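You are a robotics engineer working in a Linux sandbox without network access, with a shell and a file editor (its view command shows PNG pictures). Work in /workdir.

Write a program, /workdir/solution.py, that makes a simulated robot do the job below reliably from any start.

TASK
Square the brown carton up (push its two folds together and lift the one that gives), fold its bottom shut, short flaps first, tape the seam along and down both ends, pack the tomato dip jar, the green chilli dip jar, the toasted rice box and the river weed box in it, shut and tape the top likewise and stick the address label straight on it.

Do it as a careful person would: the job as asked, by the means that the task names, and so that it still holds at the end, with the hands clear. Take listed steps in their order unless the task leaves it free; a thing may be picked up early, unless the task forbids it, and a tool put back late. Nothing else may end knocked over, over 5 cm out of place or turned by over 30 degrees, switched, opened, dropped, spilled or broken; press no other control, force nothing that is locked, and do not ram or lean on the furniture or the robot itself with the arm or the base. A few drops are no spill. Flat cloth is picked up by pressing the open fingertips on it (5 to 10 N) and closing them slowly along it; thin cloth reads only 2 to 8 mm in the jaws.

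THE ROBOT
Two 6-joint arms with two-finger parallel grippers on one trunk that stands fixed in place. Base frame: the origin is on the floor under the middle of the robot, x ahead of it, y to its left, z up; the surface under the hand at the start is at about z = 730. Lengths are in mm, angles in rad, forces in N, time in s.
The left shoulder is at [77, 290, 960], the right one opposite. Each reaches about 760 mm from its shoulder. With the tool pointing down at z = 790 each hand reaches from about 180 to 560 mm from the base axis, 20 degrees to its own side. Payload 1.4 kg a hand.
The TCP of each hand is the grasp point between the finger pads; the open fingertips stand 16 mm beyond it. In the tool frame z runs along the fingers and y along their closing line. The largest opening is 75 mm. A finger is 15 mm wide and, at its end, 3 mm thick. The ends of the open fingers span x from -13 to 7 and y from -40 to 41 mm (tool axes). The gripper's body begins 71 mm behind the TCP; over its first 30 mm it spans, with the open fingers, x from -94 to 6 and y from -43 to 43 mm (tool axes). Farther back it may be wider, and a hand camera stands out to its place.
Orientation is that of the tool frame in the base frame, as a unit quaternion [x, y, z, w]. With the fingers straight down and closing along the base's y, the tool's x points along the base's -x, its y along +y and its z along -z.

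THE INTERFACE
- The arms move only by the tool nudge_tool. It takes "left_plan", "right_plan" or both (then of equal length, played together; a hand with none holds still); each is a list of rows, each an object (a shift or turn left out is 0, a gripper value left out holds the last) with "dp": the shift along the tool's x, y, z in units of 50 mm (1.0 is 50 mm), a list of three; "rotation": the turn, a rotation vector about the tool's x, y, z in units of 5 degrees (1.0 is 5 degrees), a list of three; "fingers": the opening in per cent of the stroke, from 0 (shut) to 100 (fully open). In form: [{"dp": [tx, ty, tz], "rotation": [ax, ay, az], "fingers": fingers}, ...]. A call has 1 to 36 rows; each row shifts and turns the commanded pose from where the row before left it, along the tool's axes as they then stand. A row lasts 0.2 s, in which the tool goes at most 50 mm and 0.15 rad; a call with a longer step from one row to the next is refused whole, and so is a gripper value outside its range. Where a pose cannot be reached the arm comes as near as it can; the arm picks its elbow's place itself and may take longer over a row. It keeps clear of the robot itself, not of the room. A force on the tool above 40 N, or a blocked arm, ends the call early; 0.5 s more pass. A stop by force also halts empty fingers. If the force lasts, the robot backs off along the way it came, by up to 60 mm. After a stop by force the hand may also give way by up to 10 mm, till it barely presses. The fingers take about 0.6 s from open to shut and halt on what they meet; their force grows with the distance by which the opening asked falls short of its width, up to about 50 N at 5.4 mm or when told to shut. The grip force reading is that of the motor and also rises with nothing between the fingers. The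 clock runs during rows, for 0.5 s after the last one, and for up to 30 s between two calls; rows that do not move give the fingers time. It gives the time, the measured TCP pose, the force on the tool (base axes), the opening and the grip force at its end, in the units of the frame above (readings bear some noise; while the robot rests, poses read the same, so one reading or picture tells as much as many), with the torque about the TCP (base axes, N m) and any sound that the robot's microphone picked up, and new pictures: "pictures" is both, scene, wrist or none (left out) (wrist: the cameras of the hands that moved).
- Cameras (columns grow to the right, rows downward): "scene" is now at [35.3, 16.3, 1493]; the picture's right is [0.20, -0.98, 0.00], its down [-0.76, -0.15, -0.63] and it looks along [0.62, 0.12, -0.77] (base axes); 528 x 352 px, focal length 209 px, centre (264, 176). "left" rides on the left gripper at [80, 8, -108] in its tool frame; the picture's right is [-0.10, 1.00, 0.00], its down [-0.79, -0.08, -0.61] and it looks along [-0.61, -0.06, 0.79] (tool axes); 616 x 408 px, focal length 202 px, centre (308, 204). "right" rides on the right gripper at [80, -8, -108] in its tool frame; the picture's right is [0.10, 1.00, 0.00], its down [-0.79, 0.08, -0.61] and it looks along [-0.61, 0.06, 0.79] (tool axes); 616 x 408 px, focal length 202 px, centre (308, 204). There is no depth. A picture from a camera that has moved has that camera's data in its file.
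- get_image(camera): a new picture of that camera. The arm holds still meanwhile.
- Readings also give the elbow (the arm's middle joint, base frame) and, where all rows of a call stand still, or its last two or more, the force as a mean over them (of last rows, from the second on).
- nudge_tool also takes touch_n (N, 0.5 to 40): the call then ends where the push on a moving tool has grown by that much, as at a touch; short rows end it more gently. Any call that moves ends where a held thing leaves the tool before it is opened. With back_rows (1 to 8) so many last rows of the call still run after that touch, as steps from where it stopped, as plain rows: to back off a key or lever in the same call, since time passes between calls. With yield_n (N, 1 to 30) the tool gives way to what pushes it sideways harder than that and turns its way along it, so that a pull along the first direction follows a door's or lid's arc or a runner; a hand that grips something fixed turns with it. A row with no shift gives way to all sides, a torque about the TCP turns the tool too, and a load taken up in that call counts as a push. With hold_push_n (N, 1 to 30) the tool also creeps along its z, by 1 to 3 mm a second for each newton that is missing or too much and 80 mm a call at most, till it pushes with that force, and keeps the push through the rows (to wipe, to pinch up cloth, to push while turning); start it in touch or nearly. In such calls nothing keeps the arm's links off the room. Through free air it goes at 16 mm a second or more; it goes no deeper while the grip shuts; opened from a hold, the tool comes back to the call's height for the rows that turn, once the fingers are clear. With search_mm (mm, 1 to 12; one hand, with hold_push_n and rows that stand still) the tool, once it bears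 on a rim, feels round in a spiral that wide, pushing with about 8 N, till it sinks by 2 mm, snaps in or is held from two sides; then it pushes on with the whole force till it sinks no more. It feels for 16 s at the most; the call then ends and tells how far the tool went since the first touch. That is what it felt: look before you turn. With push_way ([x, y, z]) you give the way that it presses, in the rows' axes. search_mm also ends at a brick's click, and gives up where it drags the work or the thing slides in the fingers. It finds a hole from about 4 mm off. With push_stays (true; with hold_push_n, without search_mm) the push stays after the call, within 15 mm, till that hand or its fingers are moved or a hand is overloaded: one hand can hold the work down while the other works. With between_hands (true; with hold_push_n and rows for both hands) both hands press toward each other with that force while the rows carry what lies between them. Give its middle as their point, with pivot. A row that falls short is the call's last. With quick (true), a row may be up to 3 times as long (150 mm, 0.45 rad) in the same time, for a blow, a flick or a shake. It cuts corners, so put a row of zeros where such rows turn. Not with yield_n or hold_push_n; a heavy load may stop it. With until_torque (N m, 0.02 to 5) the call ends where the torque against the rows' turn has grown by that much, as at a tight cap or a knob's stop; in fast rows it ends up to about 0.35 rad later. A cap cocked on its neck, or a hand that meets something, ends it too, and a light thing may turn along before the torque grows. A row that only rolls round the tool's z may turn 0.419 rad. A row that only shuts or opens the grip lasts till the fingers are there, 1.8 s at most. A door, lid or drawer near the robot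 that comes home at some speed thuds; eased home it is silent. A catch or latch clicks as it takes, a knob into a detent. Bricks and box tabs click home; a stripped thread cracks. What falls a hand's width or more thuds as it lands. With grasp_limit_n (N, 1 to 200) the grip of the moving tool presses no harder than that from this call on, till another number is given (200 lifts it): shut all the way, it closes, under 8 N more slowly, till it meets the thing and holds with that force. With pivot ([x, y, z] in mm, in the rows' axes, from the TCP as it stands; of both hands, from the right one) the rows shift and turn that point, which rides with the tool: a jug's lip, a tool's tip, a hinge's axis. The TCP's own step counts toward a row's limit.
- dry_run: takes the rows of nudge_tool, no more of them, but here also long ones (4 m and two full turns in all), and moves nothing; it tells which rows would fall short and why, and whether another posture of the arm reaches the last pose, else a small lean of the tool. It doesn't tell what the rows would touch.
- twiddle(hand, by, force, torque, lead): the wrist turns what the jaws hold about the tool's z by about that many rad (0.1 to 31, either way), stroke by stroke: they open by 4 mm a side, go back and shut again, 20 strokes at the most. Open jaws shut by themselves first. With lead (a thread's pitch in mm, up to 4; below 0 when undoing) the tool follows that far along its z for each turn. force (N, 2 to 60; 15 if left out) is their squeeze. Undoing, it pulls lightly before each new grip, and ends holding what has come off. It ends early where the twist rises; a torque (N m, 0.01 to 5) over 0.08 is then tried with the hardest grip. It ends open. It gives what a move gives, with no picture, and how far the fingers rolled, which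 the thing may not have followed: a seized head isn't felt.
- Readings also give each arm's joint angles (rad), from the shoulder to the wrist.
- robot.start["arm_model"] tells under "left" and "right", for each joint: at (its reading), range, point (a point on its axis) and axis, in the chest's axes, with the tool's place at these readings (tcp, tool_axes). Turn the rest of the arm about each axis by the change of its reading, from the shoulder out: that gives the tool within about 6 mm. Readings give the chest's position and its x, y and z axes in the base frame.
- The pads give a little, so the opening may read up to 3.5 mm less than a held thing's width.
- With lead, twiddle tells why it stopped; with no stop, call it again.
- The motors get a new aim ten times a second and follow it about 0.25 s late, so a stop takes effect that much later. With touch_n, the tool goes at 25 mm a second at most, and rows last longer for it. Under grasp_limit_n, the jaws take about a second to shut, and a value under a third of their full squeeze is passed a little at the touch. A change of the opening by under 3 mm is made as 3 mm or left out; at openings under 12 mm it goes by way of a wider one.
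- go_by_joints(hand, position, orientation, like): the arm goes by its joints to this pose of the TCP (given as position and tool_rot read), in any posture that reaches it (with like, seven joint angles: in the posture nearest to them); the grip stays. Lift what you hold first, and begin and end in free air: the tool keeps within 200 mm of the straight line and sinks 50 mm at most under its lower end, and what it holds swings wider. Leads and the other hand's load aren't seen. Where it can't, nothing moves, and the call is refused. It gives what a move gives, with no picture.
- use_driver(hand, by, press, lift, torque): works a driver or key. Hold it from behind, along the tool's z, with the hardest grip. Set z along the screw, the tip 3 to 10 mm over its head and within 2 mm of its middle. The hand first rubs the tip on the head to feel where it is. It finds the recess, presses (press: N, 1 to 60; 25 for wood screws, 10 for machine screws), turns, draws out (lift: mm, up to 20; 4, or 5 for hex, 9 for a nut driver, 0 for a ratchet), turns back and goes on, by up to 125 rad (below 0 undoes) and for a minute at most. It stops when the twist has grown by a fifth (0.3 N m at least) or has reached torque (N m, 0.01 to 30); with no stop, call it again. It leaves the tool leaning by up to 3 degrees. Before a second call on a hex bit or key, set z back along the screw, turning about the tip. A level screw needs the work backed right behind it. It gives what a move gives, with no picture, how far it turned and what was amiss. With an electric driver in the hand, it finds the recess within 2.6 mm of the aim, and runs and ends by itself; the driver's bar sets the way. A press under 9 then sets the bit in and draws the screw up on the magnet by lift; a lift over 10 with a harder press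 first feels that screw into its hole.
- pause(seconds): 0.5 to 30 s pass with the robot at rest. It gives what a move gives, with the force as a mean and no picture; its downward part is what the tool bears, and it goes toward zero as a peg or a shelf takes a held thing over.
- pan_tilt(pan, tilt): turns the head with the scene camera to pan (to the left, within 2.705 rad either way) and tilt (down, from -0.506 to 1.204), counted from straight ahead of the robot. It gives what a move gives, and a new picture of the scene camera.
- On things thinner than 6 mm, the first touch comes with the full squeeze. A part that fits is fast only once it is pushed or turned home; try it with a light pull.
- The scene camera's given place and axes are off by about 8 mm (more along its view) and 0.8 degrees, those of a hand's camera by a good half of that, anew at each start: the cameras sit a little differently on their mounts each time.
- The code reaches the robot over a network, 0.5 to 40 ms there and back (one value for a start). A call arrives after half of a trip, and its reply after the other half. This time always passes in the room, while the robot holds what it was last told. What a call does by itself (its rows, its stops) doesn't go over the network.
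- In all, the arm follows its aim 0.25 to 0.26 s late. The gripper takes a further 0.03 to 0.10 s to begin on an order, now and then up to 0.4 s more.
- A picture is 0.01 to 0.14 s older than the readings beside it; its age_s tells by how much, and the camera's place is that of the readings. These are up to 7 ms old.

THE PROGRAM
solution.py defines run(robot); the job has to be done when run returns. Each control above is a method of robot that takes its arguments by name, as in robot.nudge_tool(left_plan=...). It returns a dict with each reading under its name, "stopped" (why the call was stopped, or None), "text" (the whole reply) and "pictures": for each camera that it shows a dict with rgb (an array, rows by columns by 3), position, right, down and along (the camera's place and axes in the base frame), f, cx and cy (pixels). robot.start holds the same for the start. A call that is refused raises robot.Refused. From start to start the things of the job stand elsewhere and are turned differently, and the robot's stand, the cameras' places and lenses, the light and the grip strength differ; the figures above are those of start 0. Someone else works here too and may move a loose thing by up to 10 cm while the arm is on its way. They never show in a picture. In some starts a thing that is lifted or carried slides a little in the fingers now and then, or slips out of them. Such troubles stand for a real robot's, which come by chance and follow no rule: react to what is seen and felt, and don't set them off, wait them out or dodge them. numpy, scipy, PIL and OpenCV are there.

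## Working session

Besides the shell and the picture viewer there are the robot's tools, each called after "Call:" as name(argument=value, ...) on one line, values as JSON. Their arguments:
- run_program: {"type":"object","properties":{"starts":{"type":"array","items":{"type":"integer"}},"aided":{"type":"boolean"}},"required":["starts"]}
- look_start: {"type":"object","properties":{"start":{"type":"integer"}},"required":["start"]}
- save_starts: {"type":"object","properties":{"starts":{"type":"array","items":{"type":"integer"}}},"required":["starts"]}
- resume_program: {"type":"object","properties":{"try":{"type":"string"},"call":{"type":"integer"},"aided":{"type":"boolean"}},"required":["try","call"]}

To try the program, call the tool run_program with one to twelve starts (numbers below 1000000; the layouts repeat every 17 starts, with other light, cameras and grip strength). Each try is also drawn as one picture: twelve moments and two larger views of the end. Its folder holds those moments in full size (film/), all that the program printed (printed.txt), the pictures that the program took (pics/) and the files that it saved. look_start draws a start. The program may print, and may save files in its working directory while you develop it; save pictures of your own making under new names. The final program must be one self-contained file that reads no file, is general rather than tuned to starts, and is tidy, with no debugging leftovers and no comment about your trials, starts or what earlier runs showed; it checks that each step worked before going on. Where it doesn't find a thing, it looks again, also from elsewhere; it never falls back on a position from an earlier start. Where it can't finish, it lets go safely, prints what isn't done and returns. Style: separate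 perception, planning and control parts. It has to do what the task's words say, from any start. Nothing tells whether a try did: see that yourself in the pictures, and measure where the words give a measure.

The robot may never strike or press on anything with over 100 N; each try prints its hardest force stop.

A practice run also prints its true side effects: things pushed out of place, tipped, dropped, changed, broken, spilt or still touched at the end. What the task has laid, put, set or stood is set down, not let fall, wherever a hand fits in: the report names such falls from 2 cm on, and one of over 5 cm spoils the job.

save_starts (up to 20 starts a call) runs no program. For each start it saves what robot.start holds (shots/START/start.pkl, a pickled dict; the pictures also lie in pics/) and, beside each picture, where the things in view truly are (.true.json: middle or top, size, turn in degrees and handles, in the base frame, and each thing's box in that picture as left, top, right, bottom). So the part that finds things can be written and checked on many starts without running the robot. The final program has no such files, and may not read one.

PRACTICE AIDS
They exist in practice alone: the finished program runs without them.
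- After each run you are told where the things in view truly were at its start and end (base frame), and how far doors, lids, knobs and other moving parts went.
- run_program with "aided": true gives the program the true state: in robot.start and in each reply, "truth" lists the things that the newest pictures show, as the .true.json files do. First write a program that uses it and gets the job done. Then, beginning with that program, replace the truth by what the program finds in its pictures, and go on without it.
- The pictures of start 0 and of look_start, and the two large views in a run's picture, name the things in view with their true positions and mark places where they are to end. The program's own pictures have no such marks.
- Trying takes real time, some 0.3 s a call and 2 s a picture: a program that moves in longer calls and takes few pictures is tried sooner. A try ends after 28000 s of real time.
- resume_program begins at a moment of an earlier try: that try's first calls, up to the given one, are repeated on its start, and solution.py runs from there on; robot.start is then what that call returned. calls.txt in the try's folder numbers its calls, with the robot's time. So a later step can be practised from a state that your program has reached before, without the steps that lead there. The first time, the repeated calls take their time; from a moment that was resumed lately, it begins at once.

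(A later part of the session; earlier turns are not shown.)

```bash
cd /workdir && cat src/20_perception.py src/30_planning.py
```

```text
# ======================================================================
# Perception
# ======================================================================

class View:
    """One picture, with the camera's pose (x right, y down, z ahead)."""

    def __init__(self, name, picture):
        self.name, self.rgb = name, np.asarray(picture["rgb"])
        self.f, self.centre = picture["f"], vec(picture["cx"], picture["cy"])
        R = np.array([picture["right"], picture["down"], picture["along"]], float).T
        self.given = Pose(picture["position"], Rotation.from_matrix(R).as_matrix())
        self.pose, self.q, self.tool, self.opening = self.given, None, None, None
        self.cache = {}

    def project(self, points, pose=None):
        local = (pose or self.pose).local(points)
        depth = local[..., 2]
        return local[..., :2] / np.maximum(depth, 1)[..., None] * self.f + self.centre, depth

    def rays(self, pixels):
        flat = (np.asarray(pixels, float) - self.centre) / self.f
        return np.concatenate([flat, np.ones_like(flat[..., :1])], -1) @ self.pose.R.T

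    def at_height(self, pixels, z):
        rays = self.rays(pixels)
        return self.pose.p + rays * ((z - self.pose.p[2]) / rays[..., 2:])

    def sample(self, image, pixels, order=1, outside=np.nan):
        return map_coordinates(image, [pixels[..., 1] - 0.5, pixels[..., 0] - 0.5],
                               order=order, cval=outside)

    def cached(self, key, make):
        if key not in self.cache:
            self.cache[key] = make()
        return self.cache[key]

    def warmth(self):
        """Red over green and blue: high on lit card, low on all around it."""
        return self.cached("warmth", lambda: cv2.GaussianBlur(
            self.rgb.astype(np.float32) @ np.float32([1, -0.5, -0.5]), (0, 0), 0.7))

    def hands(self):
        """Where the dark grey grippers may be in the picture."""
        def make():
            rgb = self.rgb.astype(np.float32)
            dark = (rgb.max(2) < 80) & (rgb.max(2) - rgb.min(2) < 16)
            dark = cv2.morphologyEx(dark.astype(np.uint8), cv2.MORPH_OPEN, np.ones((6, 6)))
            return cv2.dilate(dark, np.ones((9, 9)))
        return self.cached("hands", make)


class Edges:
    """Points on edges, with each edge's direction and the side that is outside."""

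    def __init__(self, points, along, outward):
        self.points, self.along, self.outward = points, along, outward

    @staticmethod
    def of_segments(segments, spacing=4.0):
        rows = []
        for a, b, outward in segments:
            a, b = vec(*a), vec(*b)
            count = max(2, int(np.linalg.norm(b - a) / spacing))
            rows += [(p, unit(b - a), outward) for p in np.linspace(a, b, count)]
        return Edges(*np.array(rows, float).transpose(1, 0, 2))

    def placed(self, pose):
        return Edges(pose(self.points), self.along @ pose.R.T, self.outward @ pose.R.T)

    def subset(self, keep):
        return Edges(self.points[keep], self.along[keep], self.outward[keep])


def edge_normals(view, pose, edges):
    pixels, depth = view.project(edges.points, pose)
    along = view.project(edges.points + edges.along, pose)[0] - pixels
    normals = along[:, ::-1] * (1, -1) / np.maximum(np.linalg.norm(along, axis=1), 1e-6)[:, None]
    outward = view.project(edges.points + edges.outward, pose)[0] - pixels
    normals *= np.where((outward * normals).sum(1) < 0, -1, 1)[:, None]
    return pixels, normals, depth


def strongest_step(steps, offsets):
    """Place and height of each row's peak, between samples."""
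    rows = np.arange(len(steps))
    k = np.clip(steps.argmax(1), 1, len(offsets) - 2)
    a, b, c = steps[rows, k - 1], steps[rows, k], steps[rows, k + 1]
    return offsets[k] + 0.25 * np.clip((a - c) / np.minimum(a - 2 * b + c, -1e-6), -2, 2), b


def find_warm_edges(view, pose, edges, reach):
    """Seek, across each edge, the place where lit card ends."""
    pixels, normals, depth = edge_normals(view, pose, edges)
    offsets = np.arange(-reach - 1, reach + 1.01, 0.5)
    line = pixels[:, None] + offsets[None, :, None] * normals[:, None]
    profile = view.sample(view.warmth(), line)
    steps = np.nan_to_num(profile[:, :-4] - profile[:, 4:])
    steps *= view.sample(view.hands(), line[:, 2:-2], 0, 1) == 0
    shift, height = strongest_step(steps, offsets[2:-2])
    return pixels + shift[:, None] * normals, normals, (height > 14) & (depth > 30)


def pixel_gradients(view, pose, points, normals):
    """How a point's picture moves along its normal as the point moves in the room."""
    local = pose.local(points)
    depth = np.maximum(local[:, 2:], 1)
    along = -(normals * local[:, :2]).sum(1, keepdims=True) / depth
    return np.hstack([normals, along]) * view.f / depth @ pose.R.T


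def camera_jacobian(pose, points, gradients):
    """Derivatives by the camera's shift and turn, both in base axes."""
    return np.hstack([-gradients, -cross(points - pose.p, gradients)])


def twist(before, after):
    return np.concatenate([after.p - before.p, log_rot(after.R @ before.R.T)])


def twisted(pose, change):
    return Pose(pose.p + change[:3], exp_rot(change[3:]) @ pose.R)


def flat_outline():
    """The outline of the flat carton's upper face, in the carton's frame."""
    segments = [((-105, -40, 7), (-105, 40, 7), -X), ((255, -44, 12.4), (255, 44, 12.4), X)]
    for s in (1, -1):
        segments += [((-101.5, s * 52, 7), (-101.5, s * 116, 7), -X),
                     ((251.5, s * 52, 12.4), (251.5, s * 119, 12.4), X),
                     ((52, s * 123.5, 12.4), (247, s * 123.5, 12.4), s * Y),
                     ((-97, s * 120, 7.3), (38, s * 120, 12.2), s * Y)]
    return Edges.of_segments(segments)


def match_outline(view, edges, spread, reaches):
    """Shift and turn one camera till known edges fit its picture.

    Returns the camera's pose and the edge points with where they were found.
    """
    change, prior = np.zeros(6), np.diag(1 / spread ** 2)
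    for reach in reaches:
        targets, normals, found = find_warm_edges(view, twisted(view.pose, change), edges, reach)
        for _ in range(4):
            pose = twisted(view.pose, change)
            errors = ((view.project(edges.points, pose)[0] - targets) * normals).sum(1)
            J = camera_jacobian(pose, edges.points, pixel_gradients(view, pose, edges.points, normals))
            weights = found / (1 + (errors / max(0.5, reach / 5)) ** 2) * (0.03 if reach > 10 else 2)
            change -= np.linalg.solve(J.T @ (J * weights[:, None]) + prior,
                                      J.T @ (weights * errors) + prior @ change)
    return twisted(view.pose, change), targets, normals, found, found & (np.abs(errors) < 1)


def shut_fingertip(view):
    """The pixel of the shut fingers' tip, or None."""
    guess = view.project(view.tool((5, 0, 16)))[0].astype(int)
    left, top = guess - (22, 22)
    patch = view.rgb[top:top + 56, left:left + 45].astype(np.float32).max(2)
    finger = np.percentile(patch[-6:], 15)
    ground = np.median(patch[:12])
    if ground < finger + 50 or np.percentile(patch[:8], 2) < (ground + finger) / 2:
        return None
    cover = np.clip((ground - patch) / (ground - finger), 0, 1)
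    count, labels = cv2.connectedComponents((cover > 0.5).astype(np.uint8))
    blob = labels == labels[-1, np.argmax(cv2.blur(cover, (9, 1))[-1])]
    row = np.argmax(blob.any(1))
    if not 6 < row < 42 or blob[row + 8].sum() > 16:
        return None
    columns = np.nonzero(blob[row + 1:row + 7])[1]
    column = int(round(columns.mean()))
    return vec(left + columns.mean() + 0.5, top + row + 2 - cover[row - 2:row + 2, column].sum())


class Calibration:
    """Fits both arms' errors and all cameras' mounts to views of the flat carton."""
    SCENE_SPREAD = np.concatenate([[6, 6, 14], np.radians([0.8] * 3)])
    VIEW_SPREAD = np.concatenate([[0.7] * 3, np.radians([0.15] * 3)])
    SEEN_TIP = vec(5.0, 0, 16)

    def __init__(self, models):
        self.models, self.scene = models, np.zeros(6)
        self.slices = {"left": slice(0, 15), "right": slice(15, 30), "scene": slice(30, 36)}

    def camera(self, view, values=None):
        if view.name == "scene":
            values = self.scene if values is None else values
            return view.given * Pose(values[:3], exp_rot(values[3:]))
        model = self.models[view.name]
        return model.camera(view.q, model.calibration if values is None else values)

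    def fit(self, views, place):
        """Calibrate; place is the carton's (x, y, yaw). Returns it and the usable views' count."""
        outline = flat_outline()
        tips = {hand: [shut_fingertip(v) for v in views if v.name == hand and v.opening < 1]
                for hand in self.models}
        x = np.concatenate([self.models["left"].calibration, self.models["right"].calibration,
                            self.scene, place])
        for rough in (True, False, False):
            edges, matches = outline.placed(on_table(*x[36:])), []
            for view in views:
                view.pose = self.camera(view)
                if rough:
                    match = match_outline(view, edges, vec(15, 15, 15, 0.06, 0.06, 0.06),
                                          (40, 30, 20, 12, 8, 5, 3, 3))
                else:
                    match = match_outline(view, edges, vec(3, 3, 3, 0.01, 0.01, 0.01), (8, 5, 3, 3))
                _, targets, normals, found, good = match
                if good.sum() > max(50, 0.8 * found.sum()):
                    matches.append((view, outline.points[good], targets[good], normals[good]))
            for _ in range(5):
                x -= self.step(x, matches, tips)
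            for hand, model in self.models.items():
                model.calibration = x[self.slices[hand]].copy()
            self.scene = x[self.slices["scene"]].copy()
        return x[36:], {name: sum(m[0].name == name for m in matches) for name in self.slices}

    def step(self, x, matches, tips):
        spread = np.concatenate([ArmModel.SPREAD, ArmModel.SPREAD, self.SCENE_SPREAD])
        H = np.diag(np.concatenate([1 / spread ** 2, [1e-6] * 3]))
        g = np.concatenate([x[:36] / spread ** 2, np.zeros(3)])
        carton = on_table(*x[36:])
        for view, local, targets, normals in matches:
            part = self.slices[view.name]
            pose, points = self.camera(view, x[part]), carton(local)
            errors = ((view.project(points, pose)[0] - targets) * normals).sum(1)
            gradients = pixel_gradients(view, pose, points, normals)
            by_camera = camera_jacobian(pose, points, gradients)
            J = np.zeros((len(points), len(x)))
            J[:, part] = by_camera @ self.derivative(
                lambda values: twist(pose, self.camera(view, values)), x[part])
            J[:, 36:38] = gradients[:, :2]
            J[:, 38] = np.radians(cross(points - carton.p, gradients)[:, 2])
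            noise = by_camera * self.VIEW_SPREAD
            W = np.linalg.inv(noise @ noise.T + 0.6 ** 2 * np.eye(len(points)))
            W /= 1 + max(0, errors @ W @ errors / len(points) - 0.5)
            H += J.T @ W @ J
            g += J.T @ W @ errors
        for hand, model in self.models.items():
            part = self.slices[hand]
            found = [tip for tip in tips[hand] if tip is not None]
            view = next((m[0] for m in matches if m[0].name == hand), None)

            def extra(values):
                home = vec(0, 0.45, 1.45, 1.25, 1.57, 0)
                shift = model.chain.forward(home + values[:6]).p - model.chain.forward(home).p
                errors = (shift + values[6:9]) / 4
                if view is None or len(found) < 2:
                    return errors
                pixel = view.project(self.SEEN_TIP, model.mount(values))[0]
                return np.concatenate([errors, (pixel - np.median(found, 0)) / 0.7])
            J = self.derivative(extra, x[part])
            H[part, part] += J.T @ J
            g[part] += J.T @ extra(x[part])
        return np.linalg.solve(H, g)

    @staticmethod
    def derivative(function, values, h=1e-4):
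        at = function(values)
        return np.array([(function(values + h * e) - at) / h for e in np.eye(len(values))]).T


# ======================================================================
# Planning
# ======================================================================

def hand_balls(opening):
    """Balls (x, y, z, radius) that fill the gripper, in the tool's frame; fingertips first."""
    balls = []
    for z, xs, out, radius in ((13, (-9, 2), 1.5, 3), (4, (-14, -6, 2), 1.5, 4), (-10, (-25, -12, 0), 2, 6),
                               (-28, (-44, -24, -3), 5, 9), (-55, (-80, -57, -33, -8), 11, 14)):
        balls += [(x, side * (opening / 2 + out), z, radius) for side in (1, -1) for x in xs]
    balls += [(x, y, -84, 16) for x in (-80, -56, -32, -8) for y in (-29, 0, 29)]
    balls += [(-44, 0, z, 31) for z in (-115, -140, -170)]
    balls += [(x, 0, -118, 10) for x in (0, 25, 50)] + [(86, 0, -116, 24)]
    return np.array(balls, float)


TIP_BALLS, FINGER_BALLS = 10, 22
ARM_RADII = vec(34, 44, 36, 36, 38, 40, 58, 42, 42)


def body_balls(model, q, opening, held=None):
    """Centres and radii of the balls that fill an arm and what it holds."""
    tool, points, directions = model.links(q)
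    hand = hand_balls(opening)
    hand = hand if held is None else np.vstack([hand, held])
    centres = tool.p[..., None, :] + hand[:, :3] @ np.swapaxes(tool.R, -1, -2)
    shoulder, elbow, wrist, swivel = np.moveaxis(points[..., 1:5, :], -2, 0)
    arm = [swivel - 68 * model.chain.side * directions[..., 4, :]]
    arm += [wrist + (elbow - wrist) * part for part in (0, 0.2, 0.4, 0.6, 0.8, 1)]
    arm += [elbow + (shoulder - elbow) * part for part in (0.3, 0.6)]
    return np.concatenate([centres, np.stack(arm, -2)], -2), np.concatenate([hand[:, 3], ARM_RADII])


def distance_to(solids, centres, radii):
    """The least distance of each set of balls from some solids."""
    least = np.full(centres.shape[:-2], 200.0)
    low, high = centres.min(tuple(range(centres.ndim - 1))), centres.max(tuple(range(centres.ndim - 1)))
    for solid in solids:
        reach = np.abs(solid.pose.R) @ solid.half + 120
        if (solid.pose.p + reach > low).all() and (solid.pose.p - reach < high).all():
            least = np.minimum(least, (solid.distance(centres) - radii).min(-1))
    return least


def distance_between(first, second):
    """The least distance between two sets of balls."""
    (a, a_radii), (b, b_radii) = first, second
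    squares = (a ** 2).sum(-1)[..., None] + (b ** 2).sum(-1)[..., None, :] - 2 * a @ np.swapaxes(b, -1, -2)
    return (np.sqrt(np.maximum(squares, 0)) - a_radii[:, None] - b_radii).min((-1, -2))


class Space:
    """The room as one arm finds it.

    The whole arm keeps off the solids, and off the balls of the other arm. The first
    few balls of the fingers, and what the hand holds, may touch what is near."""
    FLOOR = Solid(Pose((900, 0, TABLE - 100)), (1400, 2400, 200))
    BODY = [Solid(Pose((-20, 0, 868)), (390, 1000, 56)), Solid(Pose((0, 0, 1200)), (80, 80, 620), True)]

    def __init__(self, model, opening, solids, near=(), other=None, held=None, free_balls=TIP_BALLS):
        self.model, self.opening, self.other, self.held = model, opening, other, held
        self.solids, self.near, self.free_balls = [*self.BODY, *solids], list(near), free_balls

    def balls(self, q):
        return body_balls(self.model, q, self.opening, self.held)

    def clearance(self, q):
        centres, radii = self.balls(q)
        least = distance_to(self.solids, centres, radii)
        if self.near:
            rest = np.r_[self.free_balls:len(hand_balls(0)), -len(ARM_RADII):0]
            least = np.minimum(least, distance_to(self.near, centres[..., rest, :], radii[rest]))
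        if self.other is not None:
            least = np.minimum(least, distance_between((centres, radii), self.other) - 10)
        return least

    def rate(self, paths, enough=15.0, supple=0.25):
        """Merit of each row of tool poses: 1 if roomy, under 0 if it collides or is out of reach."""
        q, margin = self.model.inverse(paths)
        merit = np.minimum(margin.min(1) / supple, 1)
        merit[np.abs(np.diff(q, axis=1)).max((1, 2), initial=0) > 2.0] = -1
        for part in np.array_split(np.nonzero(merit > 0)[0], 1 + (merit > 0).sum() * q.shape[1] // 400):
            if len(part):
                merit[part] = np.minimum(merit[part], self.clearance(q[part]).min(1) / enough)
        return merit

    def best(self, paths, cost=0.0, **options):
        """The index of the best of several paths."""
        merit = self.rate(paths, **options)
        if merit.max() <= 0:
            raise Trouble("no way for the hand was found")
        return int(np.argmax(np.where(merit > 0, merit - cost, -np.inf)))

    def passable(self, a, b, floor):
        count = 2 + int(np.abs((b - a) * vec(500, 500, 400, 260, 200, 110)).sum() / 22)
        q = np.linspace(a, b, count)
        return (self.clearance(q) >= floor(q)).all()

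    def route(self, start, goal):
        """Joint waypoints from start to goal through free air, with room to spare if there is any."""
        try:
            return self.route_with(18.0, start, goal)
        except Trouble:
            return self.route_with(6.0, start, goal)

    def route_with(self, margin, start, goal):
        ends = np.array([start, goal])
        places, slack = self.model.forward(ends), np.minimum(self.clearance(ends), margin) - 1.5

        def floor(q):
            length, angle = places.gap(self.model.forward(q)[:, None])
            return np.minimum(margin, (slack + 0.1 * (length + 100 * angle)).min(1))

        if self.passable(start, goal, floor):
            return [goal]
        outs, ins = self.escapes(start, floor), self.escapes(goal, floor)
        ways = sorted(([start, a, b, goal] for a in outs for b in ins), key=lambda way: norm(np.diff(way, axis=0)).sum())
        for way in ways:
            if self.passable(way[1], way[2], floor):
                return self.shortened(way, floor)
        way = self.grow_trees(*[max(side, key=lambda q: self.clearance(q)) for side in (outs, ins)], floor)
        return self.shortened([start, *way, goal], floor)

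    def escapes(self, q, floor):
        """A posture itself, and those that are freely reached from it by backing and rising."""
        pose = self.model.forward(q)
        back, up = vec((0, 60, 40, 0, 60, 0), (70, 0, 70, 140, 140, 220))
        joints, margin = self.model.inverse(pose.backed(back[:, None]).moved(up[:, None] * Z))
        return [q] + [other for other in joints[margin > 0.03] if self.passable(q, other, floor)]

    def grow_trees(self, start, goal, floor):
        trees, random = [([start], [None]), ([goal], [None])], np.random.default_rng(0)
        low = np.maximum(np.minimum(start, goal) - 0.9, self.model.chain.low + 0.1)
        high = np.minimum(np.maximum(start, goal) + 0.9, self.model.chain.high - 0.1)

        def extend(tree, target, step):
            nodes, parents = tree
            i = int(np.argmin(norm(np.array(nodes) - target)))
            q = nodes[i] + (target - nodes[i]) * min(1, step / (norm(target - nodes[i]) + 1e-9))
            if not self.passable(nodes[i], q, floor):
                return False
            nodes.append(q)
            parents.append(i)
            return True

        def branch(tree):
            i, way = len(tree[0]) - 1, []
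            while i is not None:
                way.append(tree[0][i])
                i = tree[1][i]
            return way

        for n in range(600):
            one, other = trees[n % 2], trees[1 - n % 2]
            target = random.uniform(low, high)
            if n % 4 < 2:
                target = np.clip(random.normal(one[0][random.integers(len(one[0]))], 0.25), low, high)
            if extend(one, target, 0.4) and extend(other, one[0][-1], 9):
                return branch(trees[0])[::-1] + branch(trees[1])[1:]
        raise Trouble("no free way for the arm was found")

    def shortened(self, way, floor):
        short, i = [], 0
        while i < len(way) - 1:
            i = next(j for j in range(len(way) - 1, i, -1) if j == i + 1 or self.passable(way[i], way[j], floor))
            short.append(way[i])
        return short
```

```bash
cd /workdir && cat src/40_control.py devh.py
```

```text
# ======================================================================
# Control
# ======================================================================

class Arm:
    """One arm's state: what it was told, and where it truly is."""

    def __init__(self, name, start):
        self.name = name
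        chain = Chain(name, start["arm_model"][name])
        reading = self.reading(start)
        self.model = ArmModel(chain, reading.inverse() * View(name, start["pictures"][name]).given)
        self.read(start)
        self.fingers = 100 * min(1, self.width / 75)
        self.load, self.held = (0.0, np.zeros(3)), None
        self.forget_command()

    def reading(self, reply):
        rotation = Rotation.from_quat(reply[self.name + "_tool_rot"]).as_matrix()
        return Pose(reply[self.name + "_position"], rotation)

    def read(self, reply):
        chain = self.model.chain
        q = np.array(reply[self.name + "_joint angles"])[chain.JOINTS]
        self.read_pose = self.reading(reply)
        self.q_read = q + np.clip(chain.inverse(self.read_pose)[0] - q, -0.001, 0.001)
        self.force = np.array(reply[self.name + "_ft_force"], float)
        self.width = reply[self.name + "_grip_width"]

    def forget_command(self):
        """Take the arm's present place for its command."""
        self.command, self.q_command = self.read_pose, self.q_read
        self.q_goal = self.model.true_joints(self.q_read)
        self.lead, self.push = np.zeros(6), np.zeros(3)
        self.trim = np.zeros(6)

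    def carrying(self, q):
        """How far the joints must lead to bear what the hand holds."""
        weight, at = self.load
        return self.model.torques(q, weight * Z, at) * self.model.GIVE if weight else 0

    @property
    def q_flexed(self):
        """The read joints, with the links' flex under the present load."""
        model = self.model
        load = (self.q_command - self.q_read) * model.STIFFNESS
        load -= np.clip(load, -0.04 * model.STIFFNESS ** 0.6, 0.04 * model.STIFFNESS ** 0.6)
        return self.q_read + model.sag(self.q_read) - load * model.FLEX

    @property
    def q(self):
        return self.q_flexed + self.model.calibration[:6]

    @property
    def pose(self):
        return self.model.forward(self.q)

    @property
    def goal(self):
        return self.model.forward(self.q_goal)

    @property
    def lag(self):
        """From where the tool is to where it should be."""
        return self.goal.p - self.pose.p


class Go:
    """A waypoint: a pose or joint angles, the opening in mm, and a force to exert."""

    def __init__(self, to=None, opening=None, push=None, at=FINGERTIP):
        self.to, self.opening, self.push, self.at = to, opening, push, at


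class Rig:
    """Moves the arms in true coordinates and takes calibrated pictures."""

    def __init__(self, robot):
        self.robot = robot
        self.left, self.right = Arm("left", robot.start), Arm("right", robot.start)
        self.arms = {"left": self.left, "right": self.right}
        self.calibration = Calibration({name: arm.model for name, arm in self.arms.items()})

    def call(self, control, **arguments):
        try:
            reply = getattr(self.robot, control)(**arguments)
        except self.robot.Refused as refusal:
            raise Trouble(f"the robot refused a call: {refusal}") from None
        if "left_position" in reply:
            for arm in self.arms.values():
                arm.read(reply)
        return reply

    def look(self, camera):
        view = View(camera, self.call("get_image", camera=camera)["pictures"][camera])
        if camera in self.arms:
            arm = self.arms[camera]
            view.q, view.tool, view.opening = arm.q_flexed, arm.pose, arm.width
        view.pose = self.calibration.camera(view)
        return view

    def move(self, left=None, right=None, speed=150, spin=0.6, rest=0, **options):
        """Lead one or both arms through waypoints together. Returns why it stopped, if it did."""
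        ways = {arm: way if isinstance(way, list) else [way]
                for arm, way in ((self.left, left), (self.right, right)) if way is not None}
        steps = {arm: [(arm.q_goal, arm.lead, arm.fingers)] for arm in ways}
        for i in range(max(map(len, ways.values()))):
            legs = {arm: way[i] if i < len(way) else Go() for arm, way in ways.items()}
            legs = {arm: leg if isinstance(leg, Go) else Go(leg) for arm, leg in legs.items()}
            count = max(self.rows_needed(arm, steps[arm][-1], leg, speed / 5, spin / 5)
                        for arm, leg in legs.items())
            for arm, leg in legs.items():
                steps[arm] += self.interpolate(arm, steps[arm][-1], leg, count)
                arm.push = arm.push if leg.push is None else leg.push
        steps = {arm: rows[1:] + rows[-1:] * rest for arm, rows in steps.items()}
        for first in range(0, len(next(iter(steps.values()))), 36):
            stopped = self.play({arm: rows[first:first + 36] for arm, rows in steps.items()}, options)
            if stopped:
                return stopped
        return None

    @staticmethod
    def lead_for(arm, q, leg, lead):
        if leg.push is None:
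            return lead
        return arm.model.torques(q, leg.push, leg.at) * arm.model.GIVE

    @staticmethod
    def joints_along(arm, q, leg, parts):
        if leg.to is None:
            return np.tile(q, (len(parts), 1))
        if isinstance(leg.to, np.ndarray):
            return q + (leg.to - q) * parts[:, None]
        joints, margin = arm.model.inverse(arm.model.forward(q).towards(leg.to, parts))
        if margin[parts > 0].min() < -0.08:
            raise Trouble(f"the {arm.name} hand cannot reach a place")
        return joints

    def rows_needed(self, arm, before, leg, shift, angle):
        q, lead, _ = before
        parts = np.linspace(0, 1, 9)
        joints = self.joints_along(arm, q, leg, parts)
        joints = joints + lead + (self.lead_for(arm, joints, leg, lead) - lead) * parts[:, None]
        poses = arm.model.forward(joints)
        length, turned = 8 * np.max(poses[:-1].gap(poses[1:]), 1)
        swing = 8 * np.abs(np.diff(joints, axis=0)).max()
        return max(1, int(np.ceil(max(length / shift, turned / angle, swing / 0.25) - 1e-6)))

    def interpolate(self, arm, before, leg, count):
        q, lead, fingers = before
        if leg.opening is not None:
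            fingers = float(np.clip(leg.opening / 0.75, 0, 100))
        parts = np.arange(1, count + 1) / count
        joints = self.joints_along(arm, q, leg, parts)
        leads = lead + (self.lead_for(arm, joints, leg, lead) - lead) * parts[:, None]
        return [(q, lead, fingers) for q, lead in zip(joints, leads)]

    def play(self, steps, options):
        plans, ends = {}, {}
        for arm, rows in steps.items():
            plan, command, fingers, chain = [], arm.command, arm.fingers, arm.model.chain
            for q, lead, opening in rows:
                q_command = np.clip(arm.model.read_joints(q) + lead + arm.carrying(q) + arm.trim,
                                    chain.low + 0.003, chain.high - 0.003)
                pose = chain.forward(q_command)
                length, angle = command.gap(pose)
                pose = command.towards(pose, min(1, 49 / (length + 1e-6), 0.148 / (angle + 1e-6)))
                step = command.inverse() * pose
                plan.append({"dp": (step.p / 50).tolist(),
                             "rotation": (np.degrees(log_rot(step.R)) / 5).tolist()})
                if opening != fingers:
                    plan[-1]["fingers"] = fingers = opening
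                command = pose
            plans[arm.name + "_plan"], ends[arm] = plan, (command, q_command, *rows[-1])
        reply = self.call("nudge_tool", **plans, **options)
        stopped = reply["stopped"] or ("out of reach" if "out of reach" in reply["text"] else None)
        for arm, end in ends.items():
            arm.command, arm.q_command, arm.q_goal, arm.lead, arm.fingers = end
            if stopped:
                arm.forget_command()
        return stopped

    def anchor(self, arm):
        """In free air, give the command as an absolute pose: stops and limits make it drift."""
        arm.trim = np.zeros(6)
        arm.q_command = arm.model.read_joints(arm.q_goal) + arm.carrying(arm.q_goal)
        arm.command = arm.model.chain.forward(arm.q_command)
        self.call("go_by_joints", hand=arm.name, position=arm.command.p.tolist(),
                  orientation=Rotation.from_matrix(arm.command.R).as_quat().tolist(),
                  like=np.insert(arm.q_command, 2, 0).tolist())

    def settle(self, *arms, within=1.0, tries=3):
        """In free air, make up for friction and load till the tools are at their goals."""
        for _ in range(tries):
            late = [arm for arm in arms if np.linalg.norm(arm.lag) > within]
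            if not late:
                return
            for arm in late:
                arm.trim = np.clip(arm.trim + 0.9 * (arm.q_goal - arm.q), -0.2, 0.2)
            self.move(**{arm.name: Go() for arm in late})

    def bear(self, arm, push, at=FINGERTIP):
        """Change the force of a tool that rests on something, in steps that the robot allows."""
        before = arm.push
        lead = np.linalg.solve(arm.model.stiffness(arm.q, at), push - before)
        for part in np.linspace(0, 1, 2 + int(norm(lead) / 26))[1:]:
            self.move(speed=240, spin=0.73, **{arm.name: Go(push=before + (push - before) * part, at=at)})

    def grip(self, arm, opening, **options):
        return self.move(**{arm.name: Go(opening=opening)}, rest=1, **options)


# ---------------------------------------------------------------- dev only
import pickle, copy, os, time, traceback
np.set_printoptions(precision=1, suppress=True, linewidth=200)
KEEP = ("command", "q_command", "q_goal", "lead", "push", "trim", "fingers", "load", "held")


def plain(o):
    if isinstance(o, Pose): return ("Pose", o.p, o.R)
    if isinstance(o, dict): return {k: plain(v) for k, v in o.items()}
    if isinstance(o, (list, tuple)): return type(o)(plain(v) for v in o)
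    if hasattr(o, "__dict__") and type(o).__name__ in globals(): return ("Obj", type(o).__name__, plain(vars(o)))
    return copy.deepcopy(o)


def unplain(o):
    if isinstance(o, tuple) and len(o) == 3 and isinstance(o[0], str) and o[0] == "Pose": return Pose(o[1], o[2])
    if isinstance(o, tuple) and len(o) == 3 and isinstance(o[0], str) and o[0] == "Obj":
        x = object.__new__(globals()[o[1]]); vars(x).update(unplain(o[2])); return x
    if isinstance(o, dict): return {k: unplain(v) for k, v in o.items()}
    if isinstance(o, (list, tuple)): return type(o)(unplain(v) for v in o)
    return o


class DevRig(Rig):
    """resume = (try, call) or None"""
    def __init__(self, robot, resume=None):
        self.S = int(os.getcwd().split("start")[-1].split("/")[0]) if "start" in os.getcwd() else START
        self.T, self.n, self.snaps, self.views, self.mem, self.truths = {}, 0, {}, [], {}, []
        real = robot.start
        if resume:
            old = pickle.load(open(f"/workdir/runs/{resume[0]}/snaps.pkl", "rb"))
            robot.start = old["start"]
        self.start0 = robot.start
        super().__init__(robot)
        robot.start = real
        self.gauge = Pose()
        if resume:
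            self.n = resume[1] if resume[1] is not None else max(k for k in old if k != "start")
            self.snaps = {k: v for k, v in old.items() if k != "start" and k <= self.n}
            s = unplain(old[self.n])
            for h, a in self.arms.items():
                vars(a).update(s[h]); a.model.calibration = s["cal"][h]
                if "left_position" in real: a.read(real)
                else: vars(a).update(s["read" + h])
            self.calibration.scene, self.gauge, self.mem, self.T = s["cal"]["scene"], s["gauge"], s["mem"], s["T"]
        self.took(real)

    def load_calibration(self):
        c = pickle.load(open(f"/workdir/calib{self.S}.pkl", "rb"))
        for h, a in self.arms.items():
            a.model.calibration = c[h]; a.forget_command()
        self.calibration.scene = c["scene"]
        self.gauge = on_table(*c["place"]) * on_table(*c["true"]).inverse()
        return on_table(*c["place"])

    def snap(self):
        s = {h: {k: getattr(a, k) for k in KEEP} for h, a in self.arms.items()}
        s.update({"read" + h: {k: getattr(a, k) for k in ("read_pose", "q_read", "force", "width")} for h, a in self.arms.items()})
        s.update(cal={"scene": self.calibration.scene, **{h: a.model.calibration for h, a in self.arms.items()}}, gauge=self.gauge, mem=self.mem, T=self.T)
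        self.snaps[self.n] = plain(s)

    def took(self, r):
        self.last = r
        if r.get("truth"):
            self.T = dict(self.T, **{t["name"]: t for t in r["truth"]}); self.seen = {t["name"]: t for t in r["truth"]}
        for l in r["text"].split("\n"):
            if l and not l.startswith(("stopped", "taken", "time", "left_", "right_", "chest", "head", "pictures", "left joints", "right joints", "truth")) and "so far" not in l: print("   >>", l[:200])
        if r.get("stopped"): print("   STOP", r["stopped"][:160])

    def call(self, control, **k):
        if self.n not in self.snaps: self.snap()
        r = super().call(control, **k); self.n += 1; self.took(r)
        return r

    def move(self, *a, soft=False, **k):
        stopped = super().move(*a, **k)
        if getattr(self, "watch", None): self.watch()
        if stopped and not soft: raise Trouble("stopped: " + stopped[:80])
        return stopped

    def park(self, arm, **k):
        self.go(arm, Pose((250, 420, 1000), down(0, 20)) if arm is self.left else Pose((250, -480, 980), down(0, 20)), **k)

    def look(self, camera):
        v = super().look(camera)
        d = {k: x for k, x in vars(v).items() if k != "cache"}
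        self.views.append(plain(dict(d, n=self.n, truth=self.last.get("truth"), gauge=self.gauge)))
        return v

    def state(self, tag="", frame=None, arms=None):
        o = f"[{self.n}] {tag}"
        for a in arms or self.arms.values():
            p = a.pose(FINGERTIP); lag = a.goal(FINGERTIP) - p; F = a.force
            if frame: p, lag, F = frame.local(p), lag @ frame.R, F @ frame.R
            o += f" | {a.name[0].upper()} tip{p} lag{lag} F{F.round(0)} w{a.width:.1f}"
        print(o)

    def carton(self, *more):
        o, e = "   ", ""
        for k, t in sorted(self.seen.items()):
            if k == "brown carton": o += f"C{self.gauge(t['centre']).round(0)} yaw{t['yaw']} tilt{t['tilt']} "
            elif k == "brown carton inside": continue
            elif k.startswith("brown carton"):
                w = k.split(); o += w[2][0].upper() + w[3][0] + f"={t['now']:.0f} "
            elif any(m in k for m in more): e += f"\n   {k}:{ {a: b for a, b in t.items() if a not in ('name', 'box')} } "
        print(o + e)

    def peek(self, *more, cam="scene"):
        self.look(cam); self.carton(*more)

    def save(self):
        self.snap()
        pickle.dump(dict(self.snaps, start=self.start0), open("snaps.pkl", "wb"))
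        pickle.dump(self.views, open("views.pkl", "wb"))
        print("calls", self.n)

    def wrench(self, a, at=(0, 0, 0)):
        tool, points, directions = a.model.links(a.q)
        J = np.hstack([cross(directions, tool(at) - points) / 1000, directions])
        return np.linalg.solve(J, (a.q_command - a.q_read) * a.model.STIFFNESS)

    def true_carton(self):
        c = Carton(Pose()); T = {tuple(k.split()[2:4]): t for k, t in self.seen.items() if k.startswith("brown carton") and "inside" not in k}
        old = {tuple(k.split()[2:4]): t for k, t in self.T.items() if k.startswith("brown carton") and "inside" not in k}
        for k, t in dict(old, **{}).items():
            if k in c.flaps: c.flaps[k] = t["now"]
        for src in (old, T):
            for k, t in src.items():
                if k[1:] == ("wall",): c.shear = 180 - t["now"] if k[0] == "back" else t["now"]
        P = c.panels(); A = [P[k or ("front", "wall")].pose.p for k in T]; B = [t["centre"] for t in T.values()]
        for k, t in T.items():
            if k in c.flaps: A.append(c.flap(*k).p); B.append(t["pivot"])
        A, B = np.array(A), np.array(B, float)
        R = Rotation.align_vectors(B - B.mean(0), A - A.mean(0))[0].as_matrix()
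        c.pose = self.gauge * Pose(B.mean(0) - R @ A.mean(0), R)
        return c

    def box(self, tag="", cam="scene"):
        self.look(cam); c = self.true_carton(); R = c.pose.R
        print(f"[{self.n}]", tag, "box", c.pose.p.round(0), "X", (100 * R[:, 0]).round(0), "Y", (100 * R[:, 1]).round(0), f"shear {c.shear:.0f}",
              " ".join(f"{w[0].upper()}{e[0]}={a:.0f}" for (w, e), a in c.flaps.items() if abs(a) > 1.5))
        return c

    def things(self):
        out = {}
        for k, t in pickle.load(open("/workdir/things.pkl", "rb"))[self.S % 17].items():
            t = self.T.get(k, t)
            P = self.gauge * Pose(t["centre"], rz(t["yaw"]))
            out[k] = [s.placed(P.moved(-29 * Z)) for s in Gun.SOLIDS] if "gun" in k else [Solid(P, t["size"], "jar" in k or "die" in k)]
        return out

    def space(self, arm, opening=None, carton=None, touch=False, skip=(), other=True, **k):
        solids = [s for n, ss in self.things().items() if not any(x in n for x in skip) for s in ss]
        near = [Space.FLOOR] + (carton.solids() if carton else [])
        o = self.left if arm is self.right else self.right
        return Space(arm.model, arm.fingers * .75 if opening is None else opening, solids + ([] if touch else near), near if touch else (),
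                     body_balls(o.model, o.q_goal, o.fingers * .75, o.held) if other else None, arm.held, **k)

    def go(self, arm, to, opening=None, **k):
        q = to if isinstance(to, np.ndarray) else self.ik(arm, to)
        way = self.space(arm, opening, **k).route(arm.q_goal, q)
        self.move(**{arm.name: [Go(w, opening) for w in way]}, speed=230, spin=.7)
        off = np.degrees(np.abs(arm.q_goal - arm.q + arm.trim).max())
        if off > 1.1 or arm.trim.any(): self.anchor(arm); print("   anchor", arm.name, round(off, 1))

    def spy(self, arm, target, offset, **k):
        a, t = grid(range(0, 360, 15), (10, 22, 32))
        P = Pose(target + offset, axes(-vec(*offset), vec(1, .01, .02)) @ rz(a) @ rx(-t)) * arm.model.mount().inverse()
        try: i = self.space(arm, **k).best(P[:, None], .2 * np.abs(arm.model.inverse(P)[0] - arm.q_goal).max(1) + np.abs(t - 22) / 100, enough=25)
        except Trouble: return print("!! no view", offset)
        self.go(arm, P[i], **k); return self.look(arm.name)

    def ik(self, arm, pose):
        q, margin = arm.model.inverse(pose)
        if margin < 0: print("   !! ik", arm.name, pose.p, round(margin, 2), np.round(q, 2).tolist())
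        return q


def run(robot):
    b = DevRig(robot, RESUME)
    try: main(b)
    except Exception: traceback.print_exc(file=__import__("sys").stdout)
    finally: b.save()


RESUME = None
START = 5
```

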